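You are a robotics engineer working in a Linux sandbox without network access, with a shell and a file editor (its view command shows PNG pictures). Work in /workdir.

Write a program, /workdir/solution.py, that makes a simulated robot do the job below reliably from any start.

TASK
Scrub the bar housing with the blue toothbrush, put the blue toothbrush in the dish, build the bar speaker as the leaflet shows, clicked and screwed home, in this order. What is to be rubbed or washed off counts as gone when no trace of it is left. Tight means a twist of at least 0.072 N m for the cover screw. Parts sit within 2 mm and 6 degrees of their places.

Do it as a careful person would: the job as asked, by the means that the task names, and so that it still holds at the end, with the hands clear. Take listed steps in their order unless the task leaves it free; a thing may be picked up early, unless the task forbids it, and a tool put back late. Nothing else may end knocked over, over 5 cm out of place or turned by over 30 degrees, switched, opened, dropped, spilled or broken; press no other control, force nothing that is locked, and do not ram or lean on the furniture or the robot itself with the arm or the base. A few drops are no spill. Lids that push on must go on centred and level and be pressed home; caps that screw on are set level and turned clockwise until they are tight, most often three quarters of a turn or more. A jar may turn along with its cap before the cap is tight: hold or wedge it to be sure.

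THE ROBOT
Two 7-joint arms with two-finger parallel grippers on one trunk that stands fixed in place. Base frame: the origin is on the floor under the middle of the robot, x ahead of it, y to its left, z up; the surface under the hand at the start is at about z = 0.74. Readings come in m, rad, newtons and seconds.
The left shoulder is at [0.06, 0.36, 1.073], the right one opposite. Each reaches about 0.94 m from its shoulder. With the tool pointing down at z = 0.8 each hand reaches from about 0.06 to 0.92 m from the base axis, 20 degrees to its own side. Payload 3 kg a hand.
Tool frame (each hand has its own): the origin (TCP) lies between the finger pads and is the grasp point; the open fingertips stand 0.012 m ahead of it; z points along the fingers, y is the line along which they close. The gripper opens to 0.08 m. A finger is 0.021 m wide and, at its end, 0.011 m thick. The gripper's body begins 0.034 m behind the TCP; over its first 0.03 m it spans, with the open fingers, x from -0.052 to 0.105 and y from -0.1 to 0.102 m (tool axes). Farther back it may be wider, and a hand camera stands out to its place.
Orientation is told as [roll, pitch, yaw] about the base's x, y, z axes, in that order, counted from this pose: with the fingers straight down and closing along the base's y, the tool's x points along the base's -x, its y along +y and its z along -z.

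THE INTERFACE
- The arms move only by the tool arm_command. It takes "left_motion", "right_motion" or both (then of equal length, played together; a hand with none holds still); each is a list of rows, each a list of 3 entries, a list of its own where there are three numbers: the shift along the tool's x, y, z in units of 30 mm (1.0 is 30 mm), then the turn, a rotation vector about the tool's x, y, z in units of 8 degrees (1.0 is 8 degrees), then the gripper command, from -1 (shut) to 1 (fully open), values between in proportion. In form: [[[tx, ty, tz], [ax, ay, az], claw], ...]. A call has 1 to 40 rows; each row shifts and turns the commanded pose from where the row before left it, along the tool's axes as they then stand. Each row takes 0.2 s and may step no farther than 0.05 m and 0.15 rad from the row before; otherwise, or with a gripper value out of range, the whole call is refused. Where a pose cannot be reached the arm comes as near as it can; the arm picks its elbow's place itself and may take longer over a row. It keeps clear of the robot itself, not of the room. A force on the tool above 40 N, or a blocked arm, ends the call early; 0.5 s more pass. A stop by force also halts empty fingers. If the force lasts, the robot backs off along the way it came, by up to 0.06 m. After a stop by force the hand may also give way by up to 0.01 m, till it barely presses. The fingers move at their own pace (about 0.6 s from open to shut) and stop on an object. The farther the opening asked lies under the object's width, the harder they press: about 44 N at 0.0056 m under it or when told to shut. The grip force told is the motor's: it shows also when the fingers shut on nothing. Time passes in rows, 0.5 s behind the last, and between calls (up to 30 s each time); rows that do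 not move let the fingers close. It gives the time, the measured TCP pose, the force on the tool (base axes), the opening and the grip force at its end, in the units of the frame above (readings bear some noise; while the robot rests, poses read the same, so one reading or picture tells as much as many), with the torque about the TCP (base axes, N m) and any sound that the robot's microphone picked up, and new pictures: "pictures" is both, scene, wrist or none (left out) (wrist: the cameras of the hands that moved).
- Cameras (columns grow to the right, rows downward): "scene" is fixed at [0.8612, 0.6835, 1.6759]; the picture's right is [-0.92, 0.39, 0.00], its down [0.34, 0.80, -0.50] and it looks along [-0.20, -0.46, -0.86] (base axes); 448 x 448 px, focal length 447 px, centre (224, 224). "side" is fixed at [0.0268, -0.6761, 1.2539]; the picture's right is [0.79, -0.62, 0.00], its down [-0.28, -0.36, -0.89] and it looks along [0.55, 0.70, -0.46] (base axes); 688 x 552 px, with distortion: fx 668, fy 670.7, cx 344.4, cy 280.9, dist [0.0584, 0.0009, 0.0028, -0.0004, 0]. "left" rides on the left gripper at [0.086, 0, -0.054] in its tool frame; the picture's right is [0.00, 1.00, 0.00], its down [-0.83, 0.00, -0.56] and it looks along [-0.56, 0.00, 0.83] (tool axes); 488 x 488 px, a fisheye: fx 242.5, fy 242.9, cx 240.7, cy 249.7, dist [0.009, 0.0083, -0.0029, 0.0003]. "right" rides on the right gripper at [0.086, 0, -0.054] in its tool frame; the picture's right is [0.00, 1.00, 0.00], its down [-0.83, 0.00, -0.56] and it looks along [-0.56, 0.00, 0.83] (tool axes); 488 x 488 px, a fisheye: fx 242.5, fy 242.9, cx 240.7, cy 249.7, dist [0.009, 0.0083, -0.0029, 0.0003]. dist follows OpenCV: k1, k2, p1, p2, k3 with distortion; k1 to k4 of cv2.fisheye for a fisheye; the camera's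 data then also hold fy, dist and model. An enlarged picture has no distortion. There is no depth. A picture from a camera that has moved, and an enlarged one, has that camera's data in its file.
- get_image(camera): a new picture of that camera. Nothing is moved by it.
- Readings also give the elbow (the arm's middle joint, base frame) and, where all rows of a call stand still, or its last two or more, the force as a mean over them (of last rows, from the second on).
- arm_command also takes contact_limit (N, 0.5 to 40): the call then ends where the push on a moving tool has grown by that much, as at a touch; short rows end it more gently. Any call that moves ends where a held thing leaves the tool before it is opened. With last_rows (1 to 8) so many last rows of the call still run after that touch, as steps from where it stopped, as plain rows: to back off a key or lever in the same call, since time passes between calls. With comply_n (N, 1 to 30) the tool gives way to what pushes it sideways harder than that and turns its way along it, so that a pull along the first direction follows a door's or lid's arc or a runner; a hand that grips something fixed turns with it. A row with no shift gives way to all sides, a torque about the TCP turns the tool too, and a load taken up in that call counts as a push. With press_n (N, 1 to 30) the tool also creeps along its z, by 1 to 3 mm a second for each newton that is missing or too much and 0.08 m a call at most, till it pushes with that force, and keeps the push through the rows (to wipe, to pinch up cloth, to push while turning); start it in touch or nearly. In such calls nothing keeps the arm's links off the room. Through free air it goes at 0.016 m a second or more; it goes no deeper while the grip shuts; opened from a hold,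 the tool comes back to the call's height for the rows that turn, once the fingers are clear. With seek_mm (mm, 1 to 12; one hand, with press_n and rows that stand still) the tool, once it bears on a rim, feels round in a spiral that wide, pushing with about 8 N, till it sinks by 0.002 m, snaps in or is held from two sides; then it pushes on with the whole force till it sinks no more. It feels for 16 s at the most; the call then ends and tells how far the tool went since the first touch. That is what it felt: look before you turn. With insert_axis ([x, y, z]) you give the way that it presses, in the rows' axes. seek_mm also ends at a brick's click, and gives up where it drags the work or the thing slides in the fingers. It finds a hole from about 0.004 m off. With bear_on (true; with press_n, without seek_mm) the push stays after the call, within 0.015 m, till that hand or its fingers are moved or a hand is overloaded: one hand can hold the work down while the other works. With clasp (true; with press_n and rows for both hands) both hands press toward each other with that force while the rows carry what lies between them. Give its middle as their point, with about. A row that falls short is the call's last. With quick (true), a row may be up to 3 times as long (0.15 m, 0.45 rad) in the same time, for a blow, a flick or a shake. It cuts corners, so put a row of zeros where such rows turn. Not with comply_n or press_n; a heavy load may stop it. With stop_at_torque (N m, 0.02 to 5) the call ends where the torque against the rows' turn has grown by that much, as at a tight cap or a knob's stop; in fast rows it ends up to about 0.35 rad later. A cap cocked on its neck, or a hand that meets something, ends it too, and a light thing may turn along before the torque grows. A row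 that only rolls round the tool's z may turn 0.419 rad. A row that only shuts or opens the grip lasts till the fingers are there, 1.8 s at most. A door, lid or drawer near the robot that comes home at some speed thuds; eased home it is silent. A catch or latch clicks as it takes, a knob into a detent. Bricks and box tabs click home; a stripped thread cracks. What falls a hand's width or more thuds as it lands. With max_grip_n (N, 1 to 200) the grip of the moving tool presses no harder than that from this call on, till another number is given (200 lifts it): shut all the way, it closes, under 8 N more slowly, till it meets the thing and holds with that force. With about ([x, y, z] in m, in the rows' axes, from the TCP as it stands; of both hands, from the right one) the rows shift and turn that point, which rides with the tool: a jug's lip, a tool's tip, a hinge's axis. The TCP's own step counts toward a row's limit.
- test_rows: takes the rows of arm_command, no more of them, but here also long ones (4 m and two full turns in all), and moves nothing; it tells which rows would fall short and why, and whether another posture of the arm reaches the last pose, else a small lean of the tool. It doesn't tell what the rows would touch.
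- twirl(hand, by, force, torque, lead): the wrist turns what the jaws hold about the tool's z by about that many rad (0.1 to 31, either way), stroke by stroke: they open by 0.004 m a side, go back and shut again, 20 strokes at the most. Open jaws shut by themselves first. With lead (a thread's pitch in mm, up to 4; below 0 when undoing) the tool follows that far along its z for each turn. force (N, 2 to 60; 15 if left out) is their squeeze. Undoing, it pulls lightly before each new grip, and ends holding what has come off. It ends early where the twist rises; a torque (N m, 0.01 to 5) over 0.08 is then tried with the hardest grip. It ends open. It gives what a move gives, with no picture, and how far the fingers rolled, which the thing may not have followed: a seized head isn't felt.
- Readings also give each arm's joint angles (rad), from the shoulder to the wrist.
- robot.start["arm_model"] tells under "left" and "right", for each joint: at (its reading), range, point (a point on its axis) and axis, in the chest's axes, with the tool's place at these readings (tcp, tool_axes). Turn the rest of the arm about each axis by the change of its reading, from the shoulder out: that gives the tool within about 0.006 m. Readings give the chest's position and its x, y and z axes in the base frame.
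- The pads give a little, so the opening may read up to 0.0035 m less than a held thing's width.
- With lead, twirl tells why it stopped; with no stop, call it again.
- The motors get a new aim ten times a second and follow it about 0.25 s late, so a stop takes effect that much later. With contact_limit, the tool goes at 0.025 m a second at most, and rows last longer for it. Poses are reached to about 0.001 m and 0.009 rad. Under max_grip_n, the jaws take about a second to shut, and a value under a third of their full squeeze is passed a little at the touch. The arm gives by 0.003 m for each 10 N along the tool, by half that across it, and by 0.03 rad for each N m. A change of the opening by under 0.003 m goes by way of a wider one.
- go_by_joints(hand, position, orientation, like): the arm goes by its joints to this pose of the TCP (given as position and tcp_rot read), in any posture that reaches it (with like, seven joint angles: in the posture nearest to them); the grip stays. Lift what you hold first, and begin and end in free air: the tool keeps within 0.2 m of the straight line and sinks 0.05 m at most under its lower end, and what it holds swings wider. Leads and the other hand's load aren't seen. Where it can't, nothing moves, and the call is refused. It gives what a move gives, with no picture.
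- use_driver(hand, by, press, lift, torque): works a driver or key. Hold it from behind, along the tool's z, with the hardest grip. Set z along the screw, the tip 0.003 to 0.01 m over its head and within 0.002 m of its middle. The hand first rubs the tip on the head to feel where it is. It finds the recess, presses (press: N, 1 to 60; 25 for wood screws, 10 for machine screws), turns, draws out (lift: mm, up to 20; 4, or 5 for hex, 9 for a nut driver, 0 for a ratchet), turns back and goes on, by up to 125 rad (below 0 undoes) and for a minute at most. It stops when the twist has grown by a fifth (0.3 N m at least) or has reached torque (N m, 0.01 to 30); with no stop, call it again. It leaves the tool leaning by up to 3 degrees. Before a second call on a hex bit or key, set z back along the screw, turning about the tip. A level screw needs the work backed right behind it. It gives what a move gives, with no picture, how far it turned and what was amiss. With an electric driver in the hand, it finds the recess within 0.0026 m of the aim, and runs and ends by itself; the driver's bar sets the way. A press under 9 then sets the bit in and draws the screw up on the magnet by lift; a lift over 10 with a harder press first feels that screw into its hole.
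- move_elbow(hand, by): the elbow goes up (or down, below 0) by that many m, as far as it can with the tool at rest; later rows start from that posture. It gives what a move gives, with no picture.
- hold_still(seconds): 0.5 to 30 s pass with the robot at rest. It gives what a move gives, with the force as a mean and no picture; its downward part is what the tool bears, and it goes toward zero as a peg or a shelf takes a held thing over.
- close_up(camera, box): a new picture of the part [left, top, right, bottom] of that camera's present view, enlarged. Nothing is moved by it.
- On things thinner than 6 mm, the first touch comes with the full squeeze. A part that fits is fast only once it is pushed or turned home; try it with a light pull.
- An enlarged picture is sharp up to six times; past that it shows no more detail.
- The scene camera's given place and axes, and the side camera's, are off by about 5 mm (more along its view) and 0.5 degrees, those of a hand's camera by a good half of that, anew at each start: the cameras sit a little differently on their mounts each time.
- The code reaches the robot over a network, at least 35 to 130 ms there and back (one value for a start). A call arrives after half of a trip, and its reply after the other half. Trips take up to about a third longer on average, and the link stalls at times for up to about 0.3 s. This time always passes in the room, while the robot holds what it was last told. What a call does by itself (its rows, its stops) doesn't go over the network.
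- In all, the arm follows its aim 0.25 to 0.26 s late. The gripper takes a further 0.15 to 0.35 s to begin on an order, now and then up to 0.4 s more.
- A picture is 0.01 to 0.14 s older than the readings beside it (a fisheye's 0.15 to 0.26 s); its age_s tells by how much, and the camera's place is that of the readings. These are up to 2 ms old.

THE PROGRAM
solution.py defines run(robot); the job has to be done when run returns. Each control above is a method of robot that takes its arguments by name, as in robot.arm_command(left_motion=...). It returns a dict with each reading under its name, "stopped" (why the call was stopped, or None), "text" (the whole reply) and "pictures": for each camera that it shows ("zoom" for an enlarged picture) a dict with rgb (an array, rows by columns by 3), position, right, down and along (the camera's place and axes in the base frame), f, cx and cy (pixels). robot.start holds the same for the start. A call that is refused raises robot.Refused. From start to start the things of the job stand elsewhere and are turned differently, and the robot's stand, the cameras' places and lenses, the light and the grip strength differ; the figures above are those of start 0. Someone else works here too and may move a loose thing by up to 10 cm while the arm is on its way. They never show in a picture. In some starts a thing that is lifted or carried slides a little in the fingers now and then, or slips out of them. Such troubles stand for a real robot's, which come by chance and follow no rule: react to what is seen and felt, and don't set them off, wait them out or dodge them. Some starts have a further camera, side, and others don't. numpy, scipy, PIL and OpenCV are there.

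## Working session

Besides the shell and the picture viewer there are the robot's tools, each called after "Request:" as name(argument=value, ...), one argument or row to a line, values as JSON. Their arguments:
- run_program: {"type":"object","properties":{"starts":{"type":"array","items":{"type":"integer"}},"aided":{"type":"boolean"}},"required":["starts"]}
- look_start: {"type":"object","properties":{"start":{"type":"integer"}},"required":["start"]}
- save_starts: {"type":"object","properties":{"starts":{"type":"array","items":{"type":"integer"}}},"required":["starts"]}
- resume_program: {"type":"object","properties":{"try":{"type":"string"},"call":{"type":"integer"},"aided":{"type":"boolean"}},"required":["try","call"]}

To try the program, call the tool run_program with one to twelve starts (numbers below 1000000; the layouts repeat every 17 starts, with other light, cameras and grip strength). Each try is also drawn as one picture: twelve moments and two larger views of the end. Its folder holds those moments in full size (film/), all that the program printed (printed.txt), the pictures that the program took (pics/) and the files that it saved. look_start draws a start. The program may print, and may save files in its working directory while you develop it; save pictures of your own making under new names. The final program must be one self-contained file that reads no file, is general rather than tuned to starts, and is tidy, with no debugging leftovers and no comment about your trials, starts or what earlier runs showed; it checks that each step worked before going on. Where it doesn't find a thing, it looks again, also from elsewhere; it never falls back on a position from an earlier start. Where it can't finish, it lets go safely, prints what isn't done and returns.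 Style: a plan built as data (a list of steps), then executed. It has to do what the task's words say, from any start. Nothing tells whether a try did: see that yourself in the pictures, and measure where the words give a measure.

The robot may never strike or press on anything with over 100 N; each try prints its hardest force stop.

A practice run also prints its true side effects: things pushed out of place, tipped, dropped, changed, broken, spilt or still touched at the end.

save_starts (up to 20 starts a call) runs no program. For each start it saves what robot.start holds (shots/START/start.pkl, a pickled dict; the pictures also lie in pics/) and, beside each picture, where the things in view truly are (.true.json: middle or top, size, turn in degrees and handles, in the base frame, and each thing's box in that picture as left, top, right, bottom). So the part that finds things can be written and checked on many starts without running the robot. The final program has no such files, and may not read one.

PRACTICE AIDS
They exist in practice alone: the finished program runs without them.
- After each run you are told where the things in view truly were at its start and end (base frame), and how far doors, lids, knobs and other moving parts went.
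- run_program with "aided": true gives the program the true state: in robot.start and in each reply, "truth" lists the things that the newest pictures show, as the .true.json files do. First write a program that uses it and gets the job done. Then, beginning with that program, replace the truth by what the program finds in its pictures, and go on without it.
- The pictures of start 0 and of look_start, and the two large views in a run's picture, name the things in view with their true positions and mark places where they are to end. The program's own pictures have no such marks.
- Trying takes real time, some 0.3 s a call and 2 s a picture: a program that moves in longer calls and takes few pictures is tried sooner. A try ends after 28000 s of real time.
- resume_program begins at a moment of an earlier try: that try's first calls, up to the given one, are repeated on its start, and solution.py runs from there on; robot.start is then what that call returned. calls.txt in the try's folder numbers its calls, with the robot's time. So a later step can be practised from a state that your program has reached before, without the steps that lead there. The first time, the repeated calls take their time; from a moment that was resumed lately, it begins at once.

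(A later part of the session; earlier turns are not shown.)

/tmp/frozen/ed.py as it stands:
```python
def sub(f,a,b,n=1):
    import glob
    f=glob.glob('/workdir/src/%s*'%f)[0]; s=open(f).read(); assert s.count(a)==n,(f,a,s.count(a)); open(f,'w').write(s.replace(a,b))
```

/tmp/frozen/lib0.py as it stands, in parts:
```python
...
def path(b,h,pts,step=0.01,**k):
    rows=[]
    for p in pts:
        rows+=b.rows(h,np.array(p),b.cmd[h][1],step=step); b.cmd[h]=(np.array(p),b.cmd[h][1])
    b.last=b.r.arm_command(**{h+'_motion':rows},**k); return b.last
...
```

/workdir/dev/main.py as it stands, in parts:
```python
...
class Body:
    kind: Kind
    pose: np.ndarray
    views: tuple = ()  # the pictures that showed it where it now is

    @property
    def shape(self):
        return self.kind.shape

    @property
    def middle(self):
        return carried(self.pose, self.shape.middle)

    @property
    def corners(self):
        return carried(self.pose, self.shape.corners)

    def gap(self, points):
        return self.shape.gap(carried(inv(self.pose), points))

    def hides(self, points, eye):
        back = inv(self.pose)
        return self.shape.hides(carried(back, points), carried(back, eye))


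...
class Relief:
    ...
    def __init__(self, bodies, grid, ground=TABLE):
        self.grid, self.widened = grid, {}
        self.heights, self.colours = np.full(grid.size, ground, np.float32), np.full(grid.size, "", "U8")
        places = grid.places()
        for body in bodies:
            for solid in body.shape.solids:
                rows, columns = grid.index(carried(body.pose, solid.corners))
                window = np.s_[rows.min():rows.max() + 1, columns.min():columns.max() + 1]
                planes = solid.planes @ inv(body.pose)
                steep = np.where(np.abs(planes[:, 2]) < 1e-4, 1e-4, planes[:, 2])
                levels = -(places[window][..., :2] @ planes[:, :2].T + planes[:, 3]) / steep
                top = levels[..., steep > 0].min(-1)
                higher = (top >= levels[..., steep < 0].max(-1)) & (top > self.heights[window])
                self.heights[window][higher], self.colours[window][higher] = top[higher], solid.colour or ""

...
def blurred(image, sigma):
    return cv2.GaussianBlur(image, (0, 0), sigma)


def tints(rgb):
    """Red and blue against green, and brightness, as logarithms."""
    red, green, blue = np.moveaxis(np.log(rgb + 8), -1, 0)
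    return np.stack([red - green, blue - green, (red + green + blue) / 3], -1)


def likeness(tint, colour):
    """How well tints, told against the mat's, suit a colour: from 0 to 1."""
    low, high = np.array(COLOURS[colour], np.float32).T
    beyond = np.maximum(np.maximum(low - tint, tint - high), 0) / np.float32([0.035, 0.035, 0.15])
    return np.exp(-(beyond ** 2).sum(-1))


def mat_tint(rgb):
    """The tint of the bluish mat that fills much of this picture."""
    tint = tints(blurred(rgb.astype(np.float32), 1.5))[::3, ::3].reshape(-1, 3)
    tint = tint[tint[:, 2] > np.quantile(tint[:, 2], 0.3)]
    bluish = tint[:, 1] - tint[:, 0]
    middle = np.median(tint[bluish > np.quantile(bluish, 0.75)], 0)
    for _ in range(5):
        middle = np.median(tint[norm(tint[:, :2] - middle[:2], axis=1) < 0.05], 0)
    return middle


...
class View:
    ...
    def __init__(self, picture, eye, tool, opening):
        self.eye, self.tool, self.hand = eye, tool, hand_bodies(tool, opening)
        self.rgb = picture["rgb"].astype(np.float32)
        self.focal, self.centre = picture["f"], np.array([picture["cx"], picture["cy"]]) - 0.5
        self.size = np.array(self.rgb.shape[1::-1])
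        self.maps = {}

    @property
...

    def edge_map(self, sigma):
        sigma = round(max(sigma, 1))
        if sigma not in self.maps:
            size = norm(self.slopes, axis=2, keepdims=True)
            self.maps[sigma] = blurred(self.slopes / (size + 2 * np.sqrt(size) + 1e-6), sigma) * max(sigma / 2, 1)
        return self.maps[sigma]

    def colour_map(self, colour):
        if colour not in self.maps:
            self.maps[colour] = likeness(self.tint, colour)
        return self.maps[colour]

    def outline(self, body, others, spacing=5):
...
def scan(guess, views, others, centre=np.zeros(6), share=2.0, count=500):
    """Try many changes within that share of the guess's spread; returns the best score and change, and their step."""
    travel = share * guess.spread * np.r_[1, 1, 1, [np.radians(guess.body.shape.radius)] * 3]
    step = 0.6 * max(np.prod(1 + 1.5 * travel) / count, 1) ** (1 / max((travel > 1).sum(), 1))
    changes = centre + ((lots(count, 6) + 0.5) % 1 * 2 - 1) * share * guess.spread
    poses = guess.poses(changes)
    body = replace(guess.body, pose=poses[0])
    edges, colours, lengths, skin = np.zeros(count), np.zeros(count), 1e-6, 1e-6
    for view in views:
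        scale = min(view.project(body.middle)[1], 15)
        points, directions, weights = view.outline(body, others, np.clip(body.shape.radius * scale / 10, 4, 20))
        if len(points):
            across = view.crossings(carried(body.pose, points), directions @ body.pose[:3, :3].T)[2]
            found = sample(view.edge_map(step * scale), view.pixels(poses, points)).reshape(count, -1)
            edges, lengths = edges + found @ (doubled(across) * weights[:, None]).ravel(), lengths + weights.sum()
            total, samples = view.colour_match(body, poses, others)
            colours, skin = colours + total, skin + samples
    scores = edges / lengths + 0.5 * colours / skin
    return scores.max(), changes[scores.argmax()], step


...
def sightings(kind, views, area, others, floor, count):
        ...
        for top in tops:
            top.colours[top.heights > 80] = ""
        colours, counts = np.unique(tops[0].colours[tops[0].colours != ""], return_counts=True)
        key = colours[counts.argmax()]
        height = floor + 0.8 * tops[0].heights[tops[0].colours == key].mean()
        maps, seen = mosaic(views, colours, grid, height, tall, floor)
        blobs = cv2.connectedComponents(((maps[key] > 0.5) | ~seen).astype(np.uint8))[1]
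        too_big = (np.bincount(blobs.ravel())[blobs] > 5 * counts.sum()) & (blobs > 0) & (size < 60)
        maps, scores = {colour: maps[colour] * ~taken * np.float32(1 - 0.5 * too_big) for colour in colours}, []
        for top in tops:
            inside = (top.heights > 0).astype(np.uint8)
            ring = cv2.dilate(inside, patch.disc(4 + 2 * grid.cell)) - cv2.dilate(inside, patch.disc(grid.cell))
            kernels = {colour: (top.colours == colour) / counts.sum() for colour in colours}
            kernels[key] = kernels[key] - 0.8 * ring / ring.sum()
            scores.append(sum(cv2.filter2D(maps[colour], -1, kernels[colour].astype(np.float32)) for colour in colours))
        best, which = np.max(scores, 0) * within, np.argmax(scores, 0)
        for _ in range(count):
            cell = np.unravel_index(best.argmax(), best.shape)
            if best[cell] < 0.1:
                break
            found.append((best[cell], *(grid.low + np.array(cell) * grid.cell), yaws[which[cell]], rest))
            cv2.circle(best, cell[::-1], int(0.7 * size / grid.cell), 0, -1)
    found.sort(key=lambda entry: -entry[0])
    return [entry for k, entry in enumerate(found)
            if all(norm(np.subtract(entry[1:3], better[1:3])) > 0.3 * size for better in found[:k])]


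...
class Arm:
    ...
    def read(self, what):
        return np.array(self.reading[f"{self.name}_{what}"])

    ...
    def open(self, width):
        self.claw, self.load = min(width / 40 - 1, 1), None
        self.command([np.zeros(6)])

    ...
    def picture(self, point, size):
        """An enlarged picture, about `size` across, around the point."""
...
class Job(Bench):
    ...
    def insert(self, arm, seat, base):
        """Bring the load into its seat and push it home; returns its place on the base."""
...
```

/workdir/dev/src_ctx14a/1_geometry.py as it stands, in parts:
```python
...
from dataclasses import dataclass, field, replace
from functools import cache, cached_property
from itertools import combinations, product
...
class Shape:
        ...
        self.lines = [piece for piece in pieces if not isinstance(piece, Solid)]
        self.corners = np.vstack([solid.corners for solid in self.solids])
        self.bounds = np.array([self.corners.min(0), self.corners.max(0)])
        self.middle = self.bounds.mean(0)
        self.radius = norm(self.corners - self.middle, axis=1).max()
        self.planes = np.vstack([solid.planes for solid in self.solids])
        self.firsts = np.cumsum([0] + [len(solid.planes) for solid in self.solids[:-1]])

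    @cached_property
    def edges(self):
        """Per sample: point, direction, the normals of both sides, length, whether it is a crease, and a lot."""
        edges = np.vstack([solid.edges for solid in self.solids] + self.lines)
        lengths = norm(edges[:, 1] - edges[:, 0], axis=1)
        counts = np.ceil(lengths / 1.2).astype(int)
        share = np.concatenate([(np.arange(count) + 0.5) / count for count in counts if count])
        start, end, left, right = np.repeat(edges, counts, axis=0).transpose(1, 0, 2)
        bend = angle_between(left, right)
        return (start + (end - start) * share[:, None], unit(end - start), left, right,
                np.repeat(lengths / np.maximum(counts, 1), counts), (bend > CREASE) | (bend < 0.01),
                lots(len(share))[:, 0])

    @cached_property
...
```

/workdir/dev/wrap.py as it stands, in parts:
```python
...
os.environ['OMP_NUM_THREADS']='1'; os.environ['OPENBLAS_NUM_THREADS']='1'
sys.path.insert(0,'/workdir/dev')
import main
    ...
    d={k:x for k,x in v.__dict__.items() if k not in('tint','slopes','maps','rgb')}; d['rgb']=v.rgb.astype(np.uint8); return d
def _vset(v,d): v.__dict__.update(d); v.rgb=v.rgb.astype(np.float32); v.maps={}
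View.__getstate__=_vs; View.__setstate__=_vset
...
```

```bash
cd /workdir; cat > /tmp/e1.py <<'E'
import sys; sys.path.insert(0,'/workdir/dev')
from ed import sub
sub('1','from functools import cache, cached_property','from functools import cache, cached_property, lru_cache')
sub('4','''        self.rgb = picture["rgb"].astype(np.float32)
''','''        self.rgb = np.array(picture["rgb"], np.uint8)
''')
sub('4','''        self.maps = {}
''','')
sub('4','''    @cached_property
    def tint(self):
        return tints(blurred(self.rgb, 1.0)) - self.eye.mat

    @cached_property
    def slopes(self):''','''    @property
    @lru_cache(4)
    def tint(self):
        return tints(blurred(self.rgb, 1.0)) - np.float32(self.eye.mat)

    @property
    @lru_cache(8)
    def slopes(self):''')
sub('4','''    def edge_map(self, sigma):
        sigma = round(max(sigma, 1))
        if sigma not in self.maps:
            size = norm(self.slopes, axis=2, keepdims=True)
            self.maps[sigma] = blurred(self.slopes / (size + 2 * np.sqrt(size) + 1e-6), sigma) * max(sigma / 2, 1)
        return self.maps[sigma]

    def colour_map(self, colour):
        if colour not in self.maps:
            self.maps[colour] = likeness(self.tint, colour)
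        return self.maps[colour]
''','''    @lru_cache(12)
    def edge_map(self, sigma):
        size = np.hypot(self.slopes[..., :1], self.slopes[..., 1:])
        return blurred(self.slopes / (size + 2 * np.sqrt(size) + 1e-6), sigma) * max(sigma / 2, 1)

    @lru_cache(26)
    def colour_map(self, colour):
        return likeness(self.tint, colour)
''')
sub('4','view.edge_map(step * scale)','view.edge_map(max(round(step * scale), 1))')
sub('4','cv2.GaussianBlur(image, (0, 0), sigma)','cv2.GaussianBlur(np.float32(image), (0, 0), sigma)')
sub('4','blurred(rgb.astype(np.float32), 1.5)','blurred(rgb, 1.5)')
sub('4','''        maps, scores = {colour: maps[colour] * ~taken * np.float32(1 - 0.5 * too_big) for colour in colours}, []
        for top in tops:
''','''        maps = {colour: maps[colour] * ~taken * np.float32(1 - 0.5 * too_big) for colour in colours}
        best, best_yaw = np.zeros((2, *grid.size), np.float32)
        for yaw, top in zip(yaws, tops):
''')
sub('4','''            scores.append(sum(cv2.filter2D(maps[colour], -1, kernels[colour].astype(np.float32)) for colour in colours))
        best, which = np.max(scores, 0) * within, np.argmax(scores, 0)
''','''            score = within * sum(cv2.filter2D(maps[colour], -1, np.float32(kernels[colour])) for colour in colours)
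            best, best_yaw = np.maximum(score, best), np.where(score > best, np.float32(yaw), best_yaw)
''')
sub('4','yaws[which[cell]], rest','best_yaw[cell], rest')
sub('3','np.full(grid.size, "", "U8")','np.zeros(grid.size, "U6")')
s=open('/workdir/dev/wrap.py').read()
s=s.replace("v.rgb=v.rgb.astype(np.float32); v.maps={}","pass")
open('/workdir/dev/wrap.py','w').write(s)
E
python3 /tmp/e1.py; bash dev/build.sh; sed -i 's/^for name,act.*/for name,act,*seat in PLAN[4:10]:/' /tmp/m.py; OMP_NUM_THREADS=1 python3 -m cProfile -o /tmp/prof /tmp/m.py; python3 -c "
import pstats; pstats.Stats('/tmp/prof').sort_stats('tottime').print_stats(22)" | cut -c1-150 | tail -26; sed -n 95,182p src/1_geometry.py
```

```text
import rss 84 peak 84 cpu 2.2
job rss 114 peak 114 cpu 2.2
(488, 488, 3) uint8
views rss 121 peak 121 cpu 2.2
cover [[638.9, 68.2]] rss 214 peak 222 cpu 18.6
dish [[776.7, -13.3]] rss 219 peak 222 cpu 20.4
main board [[506.6, -268.7]] rss 241 peak 248 cpu 28.1
toothbrush [[761.0, 234.1]] rss 231 peak 248 cpu 40.1
battery [[548.1, -463.2]] rss 253 peak 272 cpu 43.4
bass tube [[433.2, 240.5], [833.5, 312.3]] rss 268 peak 288 cpu 53.7
driver [[475.8, 553.0], [861.4, 438.4]] rss 248 peak 294 cpu 66.0
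clamp [[676.9, 330.5], [613.9, 456.1]] rss 248 peak 294 cpu 70.6
gasket [[481.8, 468.7], [478.1, 370.2]] rss 264 peak 294 cpu 74.5
blue plug [] rss 271 peak 294 cpu 88.6
rubber foot [[641.4, -162.2], [587.7, -251.7]] rss 273 peak 294 cpu 112.2
screw [[550.5, -366.5], [573.8, -210.0], [736.2, -158.5], [429.7, -239.0]] rss 236 peak 294 cpu 127.0
0
grasp fit the battery rss 271 peak 294 cpu 133.5
grasp fit the gasket rss 284 peak 294 cpu 134.3
grasp fit the gasket rss 284 peak 294 cpu 135.1
grasp fit the main board rss 284 peak 294 cpu 135.7
grasp fit the driver rss 284 peak 294 cpu 136.2
grasp fit the driver rss 284 peak 294 cpu 136.8

   ncalls  tottime  percall  cumtime  percall filename:lineno(function)
   545855   13.536    0.000   13.536    0.000 {method 'reduce' of 'numpy.ufunc' objects}
      513   10.311    0.020   10.311    0.020 {filter2D}
   455548    8.924    0.000   11.472    0.000 /workdir/dev/main.py:37(carried)
    40378    7.372    0.000   14.153    0.000 /workdir/dev/main.py:171(hides)
      840    5.784    0.007    5.784    0.007 {warpPerspective}
    12926    4.355    0.000   36.658    0.003 /workdir/dev/main.py:528(shows)
      382    4.174    0.011    7.523    0.020 /workdir/dev/main.py:556(edge_map)
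    17832    4.007    0.000    4.007    0.000 {remap}
    46456    3.513    0.000    8.301    0.000 /workdir/dev/main.py:522(project)
      172    3.449    0.020    5.283    0.031 /workdir/dev/main.py:473(likeness)
     6979    2.627    0.000    4.480    0.001 /workdir/dev/main.py:583(nearest_edges)
    10853    2.498    0.000    6.036    0.001 /workdir/dev/main.py:516(pixels)
    12557    2.267    0.000    3.624    0.000 /workdir/dev/main.py:412(index)
      373    2.228    0.006    4.129    0.011 /workdir/dev/main.py:424(__init__)
      531    2.214    0.004    2.214    0.004 {GaussianBlur}
     6011    1.952    0.000   23.509    0.004 /workdir/dev/main.py:565(outline)
      542    1.945    0.004   30.355    0.056 /workdir/dev/main.py:670(refine)
    33196    1.849    0.000    1.849    0.000 {method 'reduceat' of 'numpy.ufunc' objects}




def oblong(half, z, at=(0, 0), corner=0):
    """The closed outline of a level rectangle, with rounded corners if `corner` gives their radius."""
    signs = [(1, 1), (-1, 1), (-1, -1), (1, -1)]
    centres = [np.add(at, np.multiply(sign, np.subtract(half, corner))) for sign in signs]
    points = np.vstack([circle(corner, z, centre, (90 * k, 90 * k + 90)) if corner else [[*centre, z]]
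                        for k, centre in enumerate(centres)])
    return np.vstack([points, points[:1]])


def drum(radius, heights, colour, at=(0, 0), top_radius=None, lined=True):
    return Solid(np.vstack([circle(radius, heights[0], at), circle(top_radius or radius, heights[1], at)]),
                 colour, lined)


def block(half, heights, colour, at=(0, 0), corner=0, lined=True):
    return Solid(np.vstack([oblong(half, z, at, corner) for z in heights]), colour, lined)


def pillow(half, heights, rounding, colour):
    """A block with all its edges rounded."""
    angles = np.radians([0, 28, 56, 84])
    return Solid(np.vstack([oblong(np.subtract(half, rounding - corner), z, corner=corner)
                            for corner, sag in zip(rounding * np.cos(angles), rounding * (1 - np.sin(angles)))
                            for z in (heights[0] + sag, heights[1] - sag)]), colour)


def line(points, facing=UP):
    """A line drawn on a surface."""
    return np.array([[a, b, facing, facing] for a, b in zip(points[:-1], points[1:])], float)


class Shape:
    """Solids and lines in one frame, with sample points along their edges and on their skin."""

    def __init__(self, *pieces):
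        self.solids = [piece for piece in pieces if isinstance(piece, Solid)]
        self.lines = [piece for piece in pieces if not isinstance(piece, Solid)]
        self.corners = np.vstack([solid.corners for solid in self.solids])
        self.bounds = np.array([self.corners.min(0), self.corners.max(0)])
        self.middle = self.bounds.mean(0)
        self.radius = norm(self.corners - self.middle, axis=1).max()
        self.planes = np.vstack([solid.planes for solid in self.solids])
        self.firsts = np.cumsum([0] + [len(solid.planes) for solid in self.solids[:-1]])

    @cached_property
    def edges(self):
        """Per sample: point, direction, the normals of both sides, length, whether it is a crease, and a lot."""
        edges = np.vstack([solid.edges for solid in self.solids] + self.lines)
        lengths = norm(edges[:, 1] - edges[:, 0], axis=1)
        counts = np.ceil(lengths / 1.2).astype(int)
        share = np.concatenate([(np.arange(count) + 0.5) / count for count in counts if count])
        start, end, left, right = np.repeat(edges, counts, axis=0).transpose(1, 0, 2)
        bend = angle_between(left, right)
        return (start + (end - start) * share[:, None], unit(end - start), left, right,
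                np.repeat(lengths / np.maximum(counts, 1), counts), (bend > CREASE) | (bend < 0.01),
                lots(len(share))[:, 0])

    @cached_property
    def skin(self):
        """Per sample: point, normal and the number of its solid."""
        triangles = np.vstack([solid.triangles for solid in self.solids])
        areas = np.cumsum(norm(np.cross(triangles[:, 1] - triangles[:, 0], triangles[:, 2] - triangles[:, 0]), axis=1))
        lot = lots(900, 3)
        chosen = np.searchsorted(areas, lot[:, 0] * areas[-1])
        weights = np.diff(np.sort(lot[:, 1:], axis=1), prepend=0, append=1)
        points = (triangles[chosen] * weights[..., None]).sum(1)
        normals = np.vstack([solid.normals for solid in self.solids])[chosen]
        owner = np.repeat(np.arange(len(self.solids)), [len(solid.triangles) for solid in self.solids])[chosen]
        bare = self.gap(points + 0.05 * normals) > 0
        return points[bare], normals[bare], owner[bare]

    def gap(self, points):
        return np.maximum.reduceat(points @ self.planes[:, :3].T + self.planes[:, 3], self.firsts, axis=-1).min(-1)

    def hides(self, points, eye):
        """Which of the points the shape hides from the eye."""
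        sides = (self.bounds[:, None] - points) / (eye - points + 1e-9)
        result = np.maximum(sides.min(0).max(1), 0) < sides.max(0).min(1)
        if result.any():
            here = (points[result] @ self.planes[:, :3].T + self.planes[:, 3] + 0.15).astype(np.float32)
            rise = (self.planes[:, :3] @ eye + self.planes[:, 3] + 0.15).astype(np.float32) - here
            crossing = -here / np.where(rise == 0, 1e-9, rise)
            enters = np.maximum.reduceat(np.where(rise < 0, crossing, 0), self.firsts, axis=1)
            leaves = np.minimum.reduceat(np.where(rise < 0, 1, crossing), self.firsts, axis=1)
            result[result] = (np.maximum(enters, 0) < np.minimum(leaves, 1)).any(1)
        return result
```

Request:
run_program(
  starts=[45,31,24,29,20,23,25,26,30],
)

```text
start 45: the program ran to its end; ended at 520 s after 174 calls; force stops 0; side effects: bar brush is still touched; picture: runs/067_start45/film.png
truly, at the start (base frame, m): blue toothbrush middle [0.86, 0.179, 0.758], turned -90.0 degrees; bar housing middle [0.615, 0.02, 0.764], turned -90.0 degrees; bar dish top [0.875, -0.065, 0.744], turned -90.0 degrees; bar cover middle [0.749, 0.002, 0.754], turned -88.0 degrees; driver gasket middle [0.579, 0.411, 0.752], turned -86.0 degrees; bar driver middle [0.829, 0.343, 0.753], turned -18.0 degrees; bass tube middle [0.767, 0.447, 0.755], turned 117.0 degrees; driver gasket middle [0.578, 0.317, 0.752], turned -97.0 degrees; bar driver middle [0.7, 0.373, 0.753], turned 128.0 degrees; bass tube middle [0.906, 0.464, 0.755], turned -124.0 degrees; bar battery middle [0.642, -0.249, 0.749], turned -163.0 degrees; main board middle [0.556, -0.268, 0.755], turned 15.0 degrees; driver clamp middle [0.821, 0.491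, 0.751], turned -101.0 degrees; rubber foot middle [0.537, -0.462, 0.747], turned 95.0 degrees; driver clamp middle [0.663, 0.489, 0.751], turned 52.0 degrees; rubber foot middle [0.653, -0.442, 0.747], turned 40.0 degrees
truly, at the end (base frame, m): blue toothbrush middle [0.862, -0.052, 0.802], turned -88.0 degrees; bar housing middle [0.614, 0.02, 0.764], turned -90.0 degrees; bar dish top [0.875, -0.065, 0.744], turned -90.0 degrees; bar cover middle [0.741, 0.004, 0.754], turned -88.0 degrees; driver gasket middle [0.579, 0.411, 0.752], turned -86.0 degrees; bar driver middle [0.829, 0.343, 0.753], turned -18.0 degrees; bass tube middle [0.767, 0.447, 0.755], turned 117.0 degrees; driver gasket middle [0.578, 0.317, 0.752], turned -97.0 degrees; bar driver middle [0.7, 0.373, 0.753], turned 128.0 degrees; bass tube middle [0.906, 0.464, 0.755], turned -124.0 degrees; bar battery middle [0.642, -0.249, 0.749], turned -163.0 degrees; main board middle [0.556, -0.268, 0.755], turned 15.0 degrees; driver clamp middle [0.821, 0.491, 0.751], turned -101.0 degrees; rubber foot middle [0.537, -0.462, 0.747], turned 95.0 degrees; driver clamp middle [0.663, 0.489, 0.751], turned 52.0 degrees; rubber foot middle [0.653, -0.442, 0.747], turned 40.0 degrees
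FAILED at 3 put the toothbrush in the dish
calls 174 sim 520.3 real 1109

start 31: the program ran to its end; ended at 1004 s after 484 calls; force stops 0; side effects: bar tools power is still touched; picture: runs/067_start31/film.png
truly, at the start (base frame, m): blue toothbrush middle [0.81, 0.129, 0.758], turned -90.0 degrees; bar housing middle [0.565, -0.03, 0.764], turned -90.0 degrees; bar dish top [0.825, -0.115, 0.744], turned -90.0 degrees; bar cover middle [0.701, -0.004, 0.754], turned -94.0 degrees; driver gasket middle [0.53, 0.361, 0.752], turned -90.0 degrees; bar driver middle [0.677, 0.423, 0.753], turned -138.0 degrees; bass tube middle [0.839, 0.311, 0.755], turned 23.0 degrees; driver gasket middle [0.533, 0.271, 0.752], turned -92.0 degrees; bar driver middle [0.861, 0.398, 0.753], turned -109.0 degrees; bass tube middle [0.586, 0.21, 0.755], turned 83.0 degrees; bar battery middle [0.57, -0.578, 0.749], turned -105.0 degrees; main board middle [0.558, -0.498, 0.747], turned -76.0 degrees; driver clamp middle [0.669, 0.301, 0.751], turned -39.0 degrees; rubber foot middle [0.574, -0.394, 0.747], turned 78.0 degrees; driver clamp middle [0.565, 0.441, 0.751], turned -179.0 degrees; rubber foot middle [0.48, -0.317, 0.747], turned -157.0 degrees
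truly, at the end (base frame, m): blue toothbrush middle [0.81, 0.129, 0.758], turned -90.0 degrees; bar housing middle [0.564, -0.031, 0.764], turned -90.0 degrees; bar dish top [0.825, -0.115, 0.744], turned -90.0 degrees; bar cover middle [0.564, -0.032, 0.785], turned -90.0 degrees; driver gasket middle [0.53, 0.361, 0.752], turned -90.0 degrees; bar driver middle [0.677, 0.423, 0.753], turned -138.0 degrees; bass tube middle [0.839, 0.311, 0.755], turned 23.0 degrees; driver gasket middle [0.533, 0.271, 0.752], turned -92.0 degrees; bar driver middle [0.861, 0.398, 0.753], turned -109.0 degrees; bass tube middle [0.586, 0.21, 0.755], turned 83.0 degrees; bar battery middle [0.57, -0.578, 0.749], turned -105.0 degrees; main board middle [0.558, -0.498, 0.747], turned -76.0 degrees; driver clamp middle [0.669, 0.301, 0.751], turned -39.0 degrees; rubber foot middle [0.574, -0.394, 0.747], turned 78.0 degrees; driver clamp middle [0.565, 0.441, 0.751], turned -179.0 degrees; rubber foot middle [0.48, -0.317, 0.747], turned -157.0 degrees
time cap at 22
calls 484 sim 1004.4 real 2009

start 24: the program ran to its end; ended at 1094 s after 392 calls; force stops 4, the hardest at 40 N; side effects: bar tools power is still touched; picture: runs/067_start24/film.png
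truly, at the start (base frame, m): blue toothbrush middle [0.76, 0.229, 0.758], turned -90.0 degrees; bar housing middle [0.515, 0.07, 0.764], turned -90.0 degrees; bar dish top [0.775, -0.015, 0.744], turned -90.0 degrees; bar cover middle [0.651, 0.091, 0.754], turned -94.0 degrees; driver gasket middle [0.48, 0.461, 0.752], turned -90.0 degrees; bar driver middle [0.822, 0.53, 0.753], turned 33.0 degrees; bass tube middle [0.735, 0.482, 0.755], turned 8.0 degrees; driver gasket middle [0.488, 0.364, 0.752], turned -89.0 degrees; bar driver middle [0.694, 0.356, 0.753], turned -67.0 degrees; bass tube middle [0.698, 0.54, 0.755], turned 71.0 degrees; bar battery middle [0.553, -0.205, 0.749], turned 102.0 degrees; main board middle [0.558, -0.424, 0.747], turned -94.0 degrees; driver clamp middle [0.616, 0.493, 0.751], turned 78.0 degrees; rubber foot middle [0.477, -0.416, 0.747], turned 14.0 degrees; driver clamp middle [0.512, 0.546, 0.751], turned -47.0 degrees; rubber foot middle [0.52, -0.327, 0.747], turned 52.0 degrees
truly, at the end (base frame, m): blue toothbrush middle [0.76, 0.229, 0.758], turned -90.0 degrees; bar housing middle [0.514, 0.045, 0.775], turned -91.0 degrees; bar dish top [0.775, -0.015, 0.744], turned -90.0 degrees; bar cover middle [0.512, 0.045, 0.795], turned -91.0 degrees; driver gasket middle [0.48, 0.461, 0.752], turned -90.0 degrees; bar driver middle [0.822, 0.53, 0.753], turned 33.0 degrees; bass tube middle [0.735, 0.482, 0.755], turned 8.0 degrees; driver gasket middle [0.488, 0.364, 0.752], turned -89.0 degrees; bar driver middle [0.694, 0.356, 0.753], turned -67.0 degrees; bass tube middle [0.698, 0.54, 0.755], turned 71.0 degrees; bar battery middle [0.553, -0.205, 0.749], turned 102.0 degrees; main board middle [0.558, -0.424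, 0.747], turned -94.0 degrees; driver clamp middle [0.616, 0.493, 0.751], turned 78.0 degrees; rubber foot middle [0.477, -0.416, 0.747], turned 14.0 degrees; driver clamp middle [0.512, 0.546, 0.751], turned -47.0 degrees; rubber foot middle [0.52, -0.327, 0.747], turned 52.0 degrees
time cap at 26
calls 392 sim 1094.1 real 2235

start 29: the program ran to its end; ended at 908 s after 484 calls; force stops 0; side effects: bar back is still touched; bar foot0 is still touched; picture: runs/067_start29/film.png
truly, at the start (base frame, m): blue toothbrush middle [0.71, 0.179, 0.758], turned -90.0 degrees; bar housing middle [0.465, 0.02, 0.764], turned -90.0 degrees; bar dish top [0.725, -0.065, 0.744], turned -90.0 degrees; bar cover middle [0.589, 0.012, 0.754], turned -90.0 degrees; driver gasket middle [0.432, 0.409, 0.752], turned -88.0 degrees; bar driver middle [0.586, 0.383, 0.753], turned 77.0 degrees; bass tube middle [0.76, 0.286, 0.755], turned 31.0 degrees; driver gasket middle [0.43, 0.319, 0.752], turned -90.0 degrees; bar driver middle [0.848, 0.313, 0.753], turned 40.0 degrees; bass tube middle [0.663, 0.264, 0.755], turned -81.0 degrees; bar battery middle [0.496, -0.279, 0.749], turned 26.0 degrees; main board middle [0.695, -0.452, 0.747], turned -21.0 degrees; driver clamp middle [0.371, 0.256, 0.751], turned -78.0 degrees; rubber foot middle [0.432, -0.222, 0.749], turned 178.0 degrees; driver clamp middle [0.584, 0.49, 0.751], turned 105.0 degrees; rubber foot middle [0.526, -0.347, 0.747], turned -44.0 degrees
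truly, at the end (base frame, m): blue toothbrush middle [0.71, 0.179, 0.758], turned -90.0 degrees; bar housing middle [0.465, 0.018, 0.764], turned -90.0 degrees; bar dish top [0.725, -0.065, 0.744], turned -90.0 degrees; bar cover middle [0.464, 0.018, 0.785], turned -90.0 degrees; driver gasket middle [0.432, 0.409, 0.752], turned -88.0 degrees; bar driver middle [0.586, 0.383, 0.753], turned 77.0 degrees; bass tube middle [0.76, 0.286, 0.755], turned 31.0 degrees; driver gasket middle [0.43, 0.319, 0.752], turned -90.0 degrees; bar driver middle [0.848, 0.313, 0.753], turned 40.0 degrees; bass tube middle [0.663, 0.264, 0.755], turned -81.0 degrees; bar battery middle [0.496, -0.279, 0.749], turned 26.0 degrees; main board middle [0.465, 0.019, 0.773], turned -90.0 degrees; driver clamp middle [0.371, 0.256, 0.751], turned -78.0 degrees; rubber foot middle [0.464, -0.163, 0.803], turned 40.0 degrees; driver clamp middle [0.584, 0.49, 0.751], turned 105.0 degrees; rubber foot middle [0.465, 0.199, 0.801], turned 16.0 degrees
time cap at 18
calls 484 sim 907.8 real 2008

start 20: the program ran to its end; ended at 757 s after 320 calls; force stops 0; side effects: none; picture: runs/067_start20/film.png
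truly, at the start (base frame, m): blue toothbrush middle [0.81, 0.129, 0.758], turned -90.0 degrees; bar housing middle [0.565, -0.03, 0.764], turned -90.0 degrees; bar dish top [0.825, -0.115, 0.744], turned -90.0 degrees; bar cover middle [0.691, -0.046, 0.754], turned -90.0 degrees; driver gasket middle [0.538, 0.366, 0.752], turned -90.0 degrees; bar driver middle [0.642, 0.359, 0.753], turned -9.0 degrees; bass tube middle [0.639, 0.459, 0.755], turned -14.0 degrees; driver gasket middle [0.53, 0.269, 0.752], turned -90.0 degrees; bar driver middle [0.611, 0.248, 0.753], turned 72.0 degrees; bass tube middle [0.684, 0.47, 0.755], turned -6.0 degrees; bar battery middle [0.876, -0.42, 0.749], turned 92.0 degrees; main board middle [0.523, -0.488, 0.747], turned -89.0 degrees; driver clamp middle [0.863, 0.378, 0.751], turned -112.0 degrees; rubber foot middle [0.634, -0.384, 0.747], turned -83.0 degrees; driver clamp middle [0.79, 0.297, 0.751], turned -76.0 degrees; rubber foot middle [0.583, -0.287, 0.747], turned -111.0 degrees
truly, at the end (base frame, m): blue toothbrush middle [0.814, -0.103, 0.749], turned -95.0 degrees; bar housing middle [0.565, -0.03, 0.764], turned -90.0 degrees; bar dish top [0.825, -0.115, 0.744], turned -90.0 degrees; bar cover middle [0.691, -0.046, 0.754], turned -90.0 degrees; driver gasket middle [0.538, 0.366, 0.752], turned -90.0 degrees; bar driver middle [0.642, 0.359, 0.753], turned -9.0 degrees; bass tube middle [0.639, 0.459, 0.755], turned -14.0 degrees; driver gasket middle [0.53, 0.269, 0.752], turned -90.0 degrees; bar driver middle [0.611, 0.248, 0.753], turned 72.0 degrees; bass tube middle [0.684, 0.47, 0.755], turned -6.0 degrees; bar battery middle [0.565, 0.026, 0.762], turned 90.0 degrees; main board middle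 [0.565, -0.03, 0.773], turned -90.0 degrees; driver clamp middle [0.863, 0.378, 0.751], turned -112.0 degrees; rubber foot middle [0.634, -0.384, 0.747], turned -83.0 degrees; driver clamp middle [0.79, 0.297, 0.751], turned -76.0 degrees; rubber foot middle [0.583, -0.287, 0.747], turned -111.0 degrees
calls 320 sim 757.0 real 1551

start 23: the program ran to its end; ended at 1108 s after 448 calls; force stops 0; side effects: none; picture: runs/067_start23/film.png
truly, at the start (base frame, m): blue toothbrush middle [0.66, 0.229, 0.758], turned -90.0 degrees; bar housing middle [0.415, 0.07, 0.764], turned -90.0 degrees; bar dish top [0.675, -0.015, 0.744], turned -90.0 degrees; bar cover middle [0.548, 0.06, 0.754], turned -86.0 degrees; driver gasket middle [0.383, 0.466, 0.752], turned -88.0 degrees; bar driver middle [0.771, 0.37, 0.753], turned 33.0 degrees; bass tube middle [0.655, 0.531, 0.755], turned -2.0 degrees; driver gasket middle [0.38, 0.369, 0.752], turned -90.0 degrees; bar driver middle [0.579, 0.519, 0.753], turned -99.0 degrees; bass tube middle [0.476, 0.498, 0.755], turned 105.0 degrees; bar battery middle [0.446, -0.41, 0.749], turned -110.0 degrees; main board middle [0.42, -0.282, 0.747], turned 140.0 degrees; driver clamp middle [0.546, 0.399, 0.751], turned 80.0 degrees; rubber foot middle [0.567, -0.303, 0.747], turned -57.0 degrees; driver clamp middle [0.621, 0.443, 0.751], turned -22.0 degrees; rubber foot middle [0.351, -0.363, 0.747], turned -53.0 degrees
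truly, at the end (base frame, m): blue toothbrush middle [0.611, 0.008, 0.767], turned -176.0 degrees; bar housing middle [0.414, 0.07, 0.764], turned -90.0 degrees; bar dish top [0.675, -0.015, 0.744], turned -90.0 degrees; bar cover middle [0.548, 0.06, 0.754], turned -86.0 degrees; driver gasket middle [0.383, 0.466, 0.752], turned -88.0 degrees; bar driver middle [0.771, 0.37, 0.753], turned 33.0 degrees; bass tube middle [0.655, 0.531, 0.755], turned -2.0 degrees; driver gasket middle [0.38, 0.369, 0.752], turned -90.0 degrees; bar driver middle [0.579, 0.519, 0.753], turned -99.0 degrees; bass tube middle [0.476, 0.498, 0.755], turned 105.0 degrees; bar battery middle [0.446, -0.41, 0.749], turned -110.0 degrees; main board middle [0.42, -0.282, 0.747], turned 140.0 degrees; driver clamp middle [0.546, 0.399, 0.751], turned 80.0 degrees; rubber foot middle [0.567, -0.303, 0.747], turned -57.0 degrees; driver clamp middle [0.621, 0.443, 0.751], turned -22.0 degrees; rubber foot middle [0.351, -0.363, 0.747], turned -53.0 degrees
FAILED at 2 scrub the housing
calls 448 sim 1107.6 real 1845

start 25: the program ran to its end; ended at 920 s after 508 calls; force stops 0; side effects: bar back is still touched; bar foot0 is still touched; picture: runs/067_start25/film.png
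truly, at the start (base frame, m): blue toothbrush middle [0.66, 0.229, 0.758], turned -90.0 degrees; bar housing middle [0.415, 0.07, 0.764], turned -90.0 degrees; bar dish top [0.675, -0.015, 0.744], turned -90.0 degrees; bar cover middle [0.569, 0.051, 0.754], turned -90.0 degrees; driver gasket middle [0.38, 0.461, 0.752], turned -90.0 degrees; bar driver middle [0.518, 0.537, 0.753], turned 41.0 degrees; bass tube middle [0.71, 0.288, 0.755], turned -102.0 degrees; driver gasket middle [0.384, 0.368, 0.752], turned -88.0 degrees; bar driver middle [0.493, 0.392, 0.753], turned -110.0 degrees; bass tube middle [0.438, 0.506, 0.755], turned 83.0 degrees; bar battery middle [0.351, -0.297, 0.749], turned -76.0 degrees; main board middle [0.425, -0.443, 0.747], turned 118.0 degrees; driver clamp middle [0.325, 0.49, 0.751], turned 94.0 degrees; rubber foot middle [0.464, -0.169, 0.749], turned -177.0 degrees; driver clamp middle [0.596, 0.439, 0.751], turned 52.0 degrees; rubber foot middle [0.424, -0.279, 0.747], turned -30.0 degrees
truly, at the end (base frame, m): blue toothbrush middle [0.66, 0.229, 0.758], turned -90.0 degrees; bar housing middle [0.414, 0.069, 0.764], turned -90.0 degrees; bar dish top [0.675, -0.015, 0.744], turned -90.0 degrees; bar cover middle [0.414, 0.068, 0.785], turned -90.0 degrees; driver gasket middle [0.38, 0.461, 0.752], turned -90.0 degrees; bar driver middle [0.518, 0.537, 0.753], turned 41.0 degrees; bass tube middle [0.71, 0.288, 0.755], turned -102.0 degrees; driver gasket middle [0.384, 0.368, 0.752], turned -88.0 degrees; bar driver middle [0.493, 0.392, 0.753], turned -110.0 degrees; bass tube middle [0.438, 0.506, 0.755], turned 83.0 degrees; bar battery middle [0.351, -0.297, 0.749], turned -76.0 degrees; main board middle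 [0.415, 0.069, 0.773], turned -90.0 degrees; driver clamp middle [0.325, 0.49, 0.751], turned 94.0 degrees; rubber foot middle [0.413, -0.113, 0.802], turned -6.0 degrees; driver clamp middle [0.596, 0.439, 0.751], turned 52.0 degrees; rubber foot middle [0.415, 0.249, 0.801], turned 14.0 degrees
time cap at 18
calls 508 sim 919.5 real 2007

start 26: the program ran to its end; ended at 971 s after 411 calls; force stops 0; side effects: none; picture: runs/067_start26/film.png
truly, at the start (base frame, m): blue toothbrush middle [0.76, 0.229, 0.758], turned -90.0 degrees; bar housing middle [0.515, 0.07, 0.764], turned -90.0 degrees; bar dish top [0.775, -0.015, 0.744], turned -90.0 degrees; bar cover middle [0.639, 0.066, 0.754], turned -92.0 degrees; driver gasket middle [0.485, 0.469, 0.752], turned -87.0 degrees; bar driver middle [0.86, 0.437, 0.753], turned -103.0 degrees; bass tube middle [0.435, 0.239, 0.755], turned -177.0 degrees; driver gasket middle [0.48, 0.369, 0.752], turned -90.0 degrees; bar driver middle [0.477, 0.552, 0.753], turned -13.0 degrees; bass tube middle [0.832, 0.31, 0.755], turned 59.0 degrees; bar battery middle [0.549, -0.464, 0.749], turned 43.0 degrees; main board middle [0.509, -0.271, 0.753], turned 86.0 degrees; driver clamp middle [0.615, 0.456, 0.751], turned -97.0 degrees; rubber foot middle [0.588, -0.254, 0.747], turned -125.0 degrees; driver clamp middle [0.676, 0.327, 0.751], turned -39.0 degrees; rubber foot middle [0.64, -0.164, 0.747], turned -11.0 degrees
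truly, at the end (base frame, m): blue toothbrush middle [0.76, 0.229, 0.758], turned -90.0 degrees; bar housing middle [0.514, 0.069, 0.764], turned -90.0 degrees; bar dish top [0.775, -0.015, 0.744], turned -90.0 degrees; bar cover middle [0.639, 0.066, 0.754], turned -92.0 degrees; driver gasket middle [0.485, 0.469, 0.752], turned -87.0 degrees; bar driver middle [0.86, 0.437, 0.753], turned -103.0 degrees; bass tube middle [0.435, 0.239, 0.755], turned -177.0 degrees; driver gasket middle [0.48, 0.369, 0.752], turned -90.0 degrees; bar driver middle [0.477, 0.552, 0.753], turned -13.0 degrees; bass tube middle [0.832, 0.31, 0.755], turned 59.0 degrees; bar battery middle [0.513, 0.126, 0.762], turned 90.0 degrees; main board middle [0.514, 0.069, 0.773], turned -90.0 degrees; driver clamp middle [0.615, 0.456, 0.751], turned -97.0 degrees; rubber foot middle [0.588, -0.254, 0.747], turned -125.0 degrees; driver clamp middle [0.676, 0.327, 0.751], turned -39.0 degrees; rubber foot middle [0.64, -0.164, 0.747], turned -11.0 degrees
/workdir/dev/wrap.py:39: UserWarning: Gimbal lock detected. Setting third angle to zero since it is not possible to uniquely determine all angles.
  if after: after(r,*a,**k)
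time cap at 10
calls 411 sim 971.3 real 1901

start 30: the program ran to its end; ended at 814 s after 403 calls; force stops 0; side effects: none; picture: runs/067_start30/film.png
truly, at the start (base frame, m): blue toothbrush middle [0.81, 0.179, 0.758], turned -90.0 degrees; bar housing middle [0.565, 0.02, 0.764], turned -90.0 degrees; bar dish top [0.825, -0.065, 0.744], turned -90.0 degrees; bar cover middle [0.688, 0.073, 0.754], turned -91.0 degrees; driver gasket middle [0.534, 0.419, 0.752], turned -82.0 degrees; bar driver middle [0.712, 0.472, 0.753], turned -86.0 degrees; bass tube middle [0.864, 0.445, 0.755], turned -99.0 degrees; driver gasket middle [0.53, 0.319, 0.752], turned -90.0 degrees; bar driver middle [0.643, 0.349, 0.753], turned -172.0 degrees; bass tube middle [0.801, 0.368, 0.755], turned 102.0 degrees; bar battery middle [0.755, -0.499, 0.749], turned 157.0 degrees; main board middle [0.5, -0.263, 0.754], turned 113.0 degrees; driver clamp middle [0.911, 0.297, 0.751], turned 39.0 degrees; rubber foot middle [0.65, -0.509, 0.747], turned 123.0 degrees; driver clamp middle [0.731, 0.365, 0.751], turned 93.0 degrees; rubber foot middle [0.686, -0.222, 0.748], turned 124.0 degrees
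truly, at the end (base frame, m): blue toothbrush middle [0.81, 0.179, 0.758], turned -90.0 degrees; bar housing middle [0.565, 0.02, 0.764], turned -90.0 degrees; bar dish top [0.825, -0.065, 0.744], turned -90.0 degrees; bar cover middle [0.566, 0.02, 0.785], turned -90.0 degrees; driver gasket middle [0.534, 0.419, 0.752], turned -82.0 degrees; bar driver middle [0.712, 0.472, 0.753], turned -86.0 degrees; bass tube middle [0.864, 0.445, 0.755], turned -99.0 degrees; driver gasket middle [0.53, 0.319, 0.752], turned -90.0 degrees; bar driver middle [0.643, 0.349, 0.753], turned -172.0 degrees; bass tube middle [0.801, 0.368, 0.755], turned 102.0 degrees; bar battery middle [0.755, -0.499, 0.749], turned 157.0 degrees; main board middle [0.5, -0.263, 0.754], turned 113.0 degrees; driver clamp middle [0.566, 0.138, 0.782], turned 90.0 degrees; rubber foot middle [0.567, 0.201, 0.801], turned -177.0 degrees; driver clamp middle [0.565, -0.098, 0.782], turned 90.0 degrees; rubber foot middle [0.686, -0.222, 0.748], turned 124.0 degrees
FAILED at 18 fit the rubber foot
calls 403 sim 813.8 real 1510
```

```bash
cd /workdir; sort -k2 -n /tmp/mem.txt | tail -1; for s in 45 23 20 24; do echo "== $s"; grep -E "STEP|SETBACK|dirt | use |truth|heard" runs/067_start$s/log.txt | cut -c1-210; done
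```

```text
== 45
   0    0    0 STEP 0 look around
  67  146  656 STEP 1 find the dirt
  67  146  664   dirt 1294 [-29.  -72.   12.7] [ 27.  -36.   12.7]
  67  146  664 STEP 2 scrub the housing
 127  353  923   dirt 0
 127  353  923 STEP 3 put the toothbrush in the dish
 134  379  951 SETBACK the left hand met something on its way down
 142  406  982 SETBACK the left hand met something on its way down
 150  435 1012 SETBACK the left hand met something on its way down
 158  464 1042 SETBACK the left hand met something on its way down
 166  493 1076 SETBACK the left hand met something on its way down
 174  520 1109 SETBACK the left hand met something on its way down
== 23
   0    0    0 STEP 0 look around
  64  136  656 STEP 1 find the dirt
  64  136  664   dirt 1800 [-40.  -99.   12.7] [40.  92.  12.7]
  64  136  664 STEP 2 scrub the housing
 125  349  927   dirt 827 [ -40.  -166.    12.7] [40.  41.  12.7]
 125  349  927 SETBACK some dirt is left
 139  400  984    . go_ l 0 [468.6  10.7 194.8] [   0.8   48.8 -179.6] F [-0.5 -1.  -0.8] o0.1 q73,7,-29  heard: thud stopped (left hand): the held thing left the tool; the commanded pose is now the measured on
 141  403  986 SETBACK the toothbrush slipped out of the fingers
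 196  548 1158 SETBACK the toothbrush is not to be seen
 305  768 1397 SETBACK the toothbrush is not to be seen
 377  938 1606 SETBACK the toothbrush is not to be seen
 448 1108 1845 SETBACK the toothbrush is not to be seen
== 20
   0    0    0 STEP 0 look around
  67  143  661 STEP 1 find the dirt
  67  143  667   dirt 1273 [-28.  -72.   12.7] [ 28.  -37.   12.7]
  67  143  667 STEP 2 scrub the housing
 127  346  927   dirt 0
 127  346  927 STEP 3 put the toothbrush in the dish
 143  385  972 STEP 4 fit the battery
 257  657 1404 STEP 7 fit the main board
 286  702 1462 STEP 10 fit the blue plug
 310  746 1529    . arm r 8 press=12 [578.1 -37.5  52.4] [0.  1.  0.1] F [-4.9 -2.5 11.2] o21.1 q35,36,-3  heard: snap
== 24
   0    0    0 STEP 0 look around
  64  142  642 STEP 16 fit the cover
 100  226  746 STEP 19 fit the screw
 129  277  815 STEP 20 fit the screw
 161  331  889 STEP 21 fit the screw
 189  382  951 STEP 22 fit the screw
 218  431 1012 STEP 23 tighten a cover screw
 243  504 1114    . use r 0 [ 473.3 -109.6  231.1] [-0.5  0.1 90.4] F [-0.6  0.4 -2.5] o41.9 q14,-3,17  stopped: the force on the tool passed its limit at 40 N (the readings are from after the stop); the comman
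 250  513 1133 STEP 24 tighten a cover screw
 259  567 1232    . use r 0 [475.5 251.4 226.3] [  0.6   0.2 135.1] F [ 0.3 -0.3 -2.3] o41.9 q37,44,27  stopped: the force on the tool passed its limit at 40 N (the readings are from after the stop); the comman
 268  579 1253 STEP 25 tighten a cover screw
 277  621 1307    . use r 0 [ 550.6 -114.3  225.2] [-0.4 -0.7 90.4] F [ 0.   0.  -3.8] o41.9 q34,8,-8  stopped: the force on the tool passed its limit at 40 N (the readings are from after the stop); the command
 284  630 1322 STEP 26 tighten a cover screw
 293  673 1381    . use r 0 [553.6 245.9 225.7] [-0.3 -0.9 90.4] F [ 0.  -0.3 -4.3] o41.9 q50,52,2  turned: 0.0 stopped: the bit climbs out: the screw is home, or wants a harder push
 307  696 1421 SETBACK the screw is not home
 316  727 1471    . use r 0 [552.8 249.4 236.7] [   0.5   -0.7 -134.3] F [ 0.1 -0.3 -2.4] o41.9 q47,55,9  stopped: the force on the tool passed its limit at 40 N (the readings are from after the stop); the comm
 329  755 1518 SETBACK the screw is not home
 338  844 1729    . use r 0 [552.1 255.4 196. ] [  0.2  -0.8 135.4] F [ 0.8 -0.1 -3.4] o41.9 q51,57,1  turned: 0.0 stopped: it turns freely and follows no thread
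 351  866 1779 SETBACK the screw is not home
 360  903 1860    . use r 0 [550.3 251.  196.1] [  0.2  -0.5 179.7] F [ 0.3  0.5 -3.2] o41.9 q46,56,9  turned: 0.0 stopped: it turns freely and follows no thread
 373  928 1919 SETBACK the screw is not home
 382 1011 2077    . use r 0 [555.6 253.6 197.7] [  0.2   0.  135.2] F [-0.7  0.2 -3.4] o41.9 q48,57,7  turned: 0.0 stopped: the bit has found no recess
 383 1012 2079 SETBACK the bit has not found the screw's recess
 392 1094 2235    . use r 0 [554.4 252.1 197.8] [  0.    0.  134.7] F [ 0.3  0.2 -2.8] o41.9 q47,56,8  turned: 0.0 stopped: the bit has found no recesssort: cannot read: /tmp/mem.txt: No such file or directory
```

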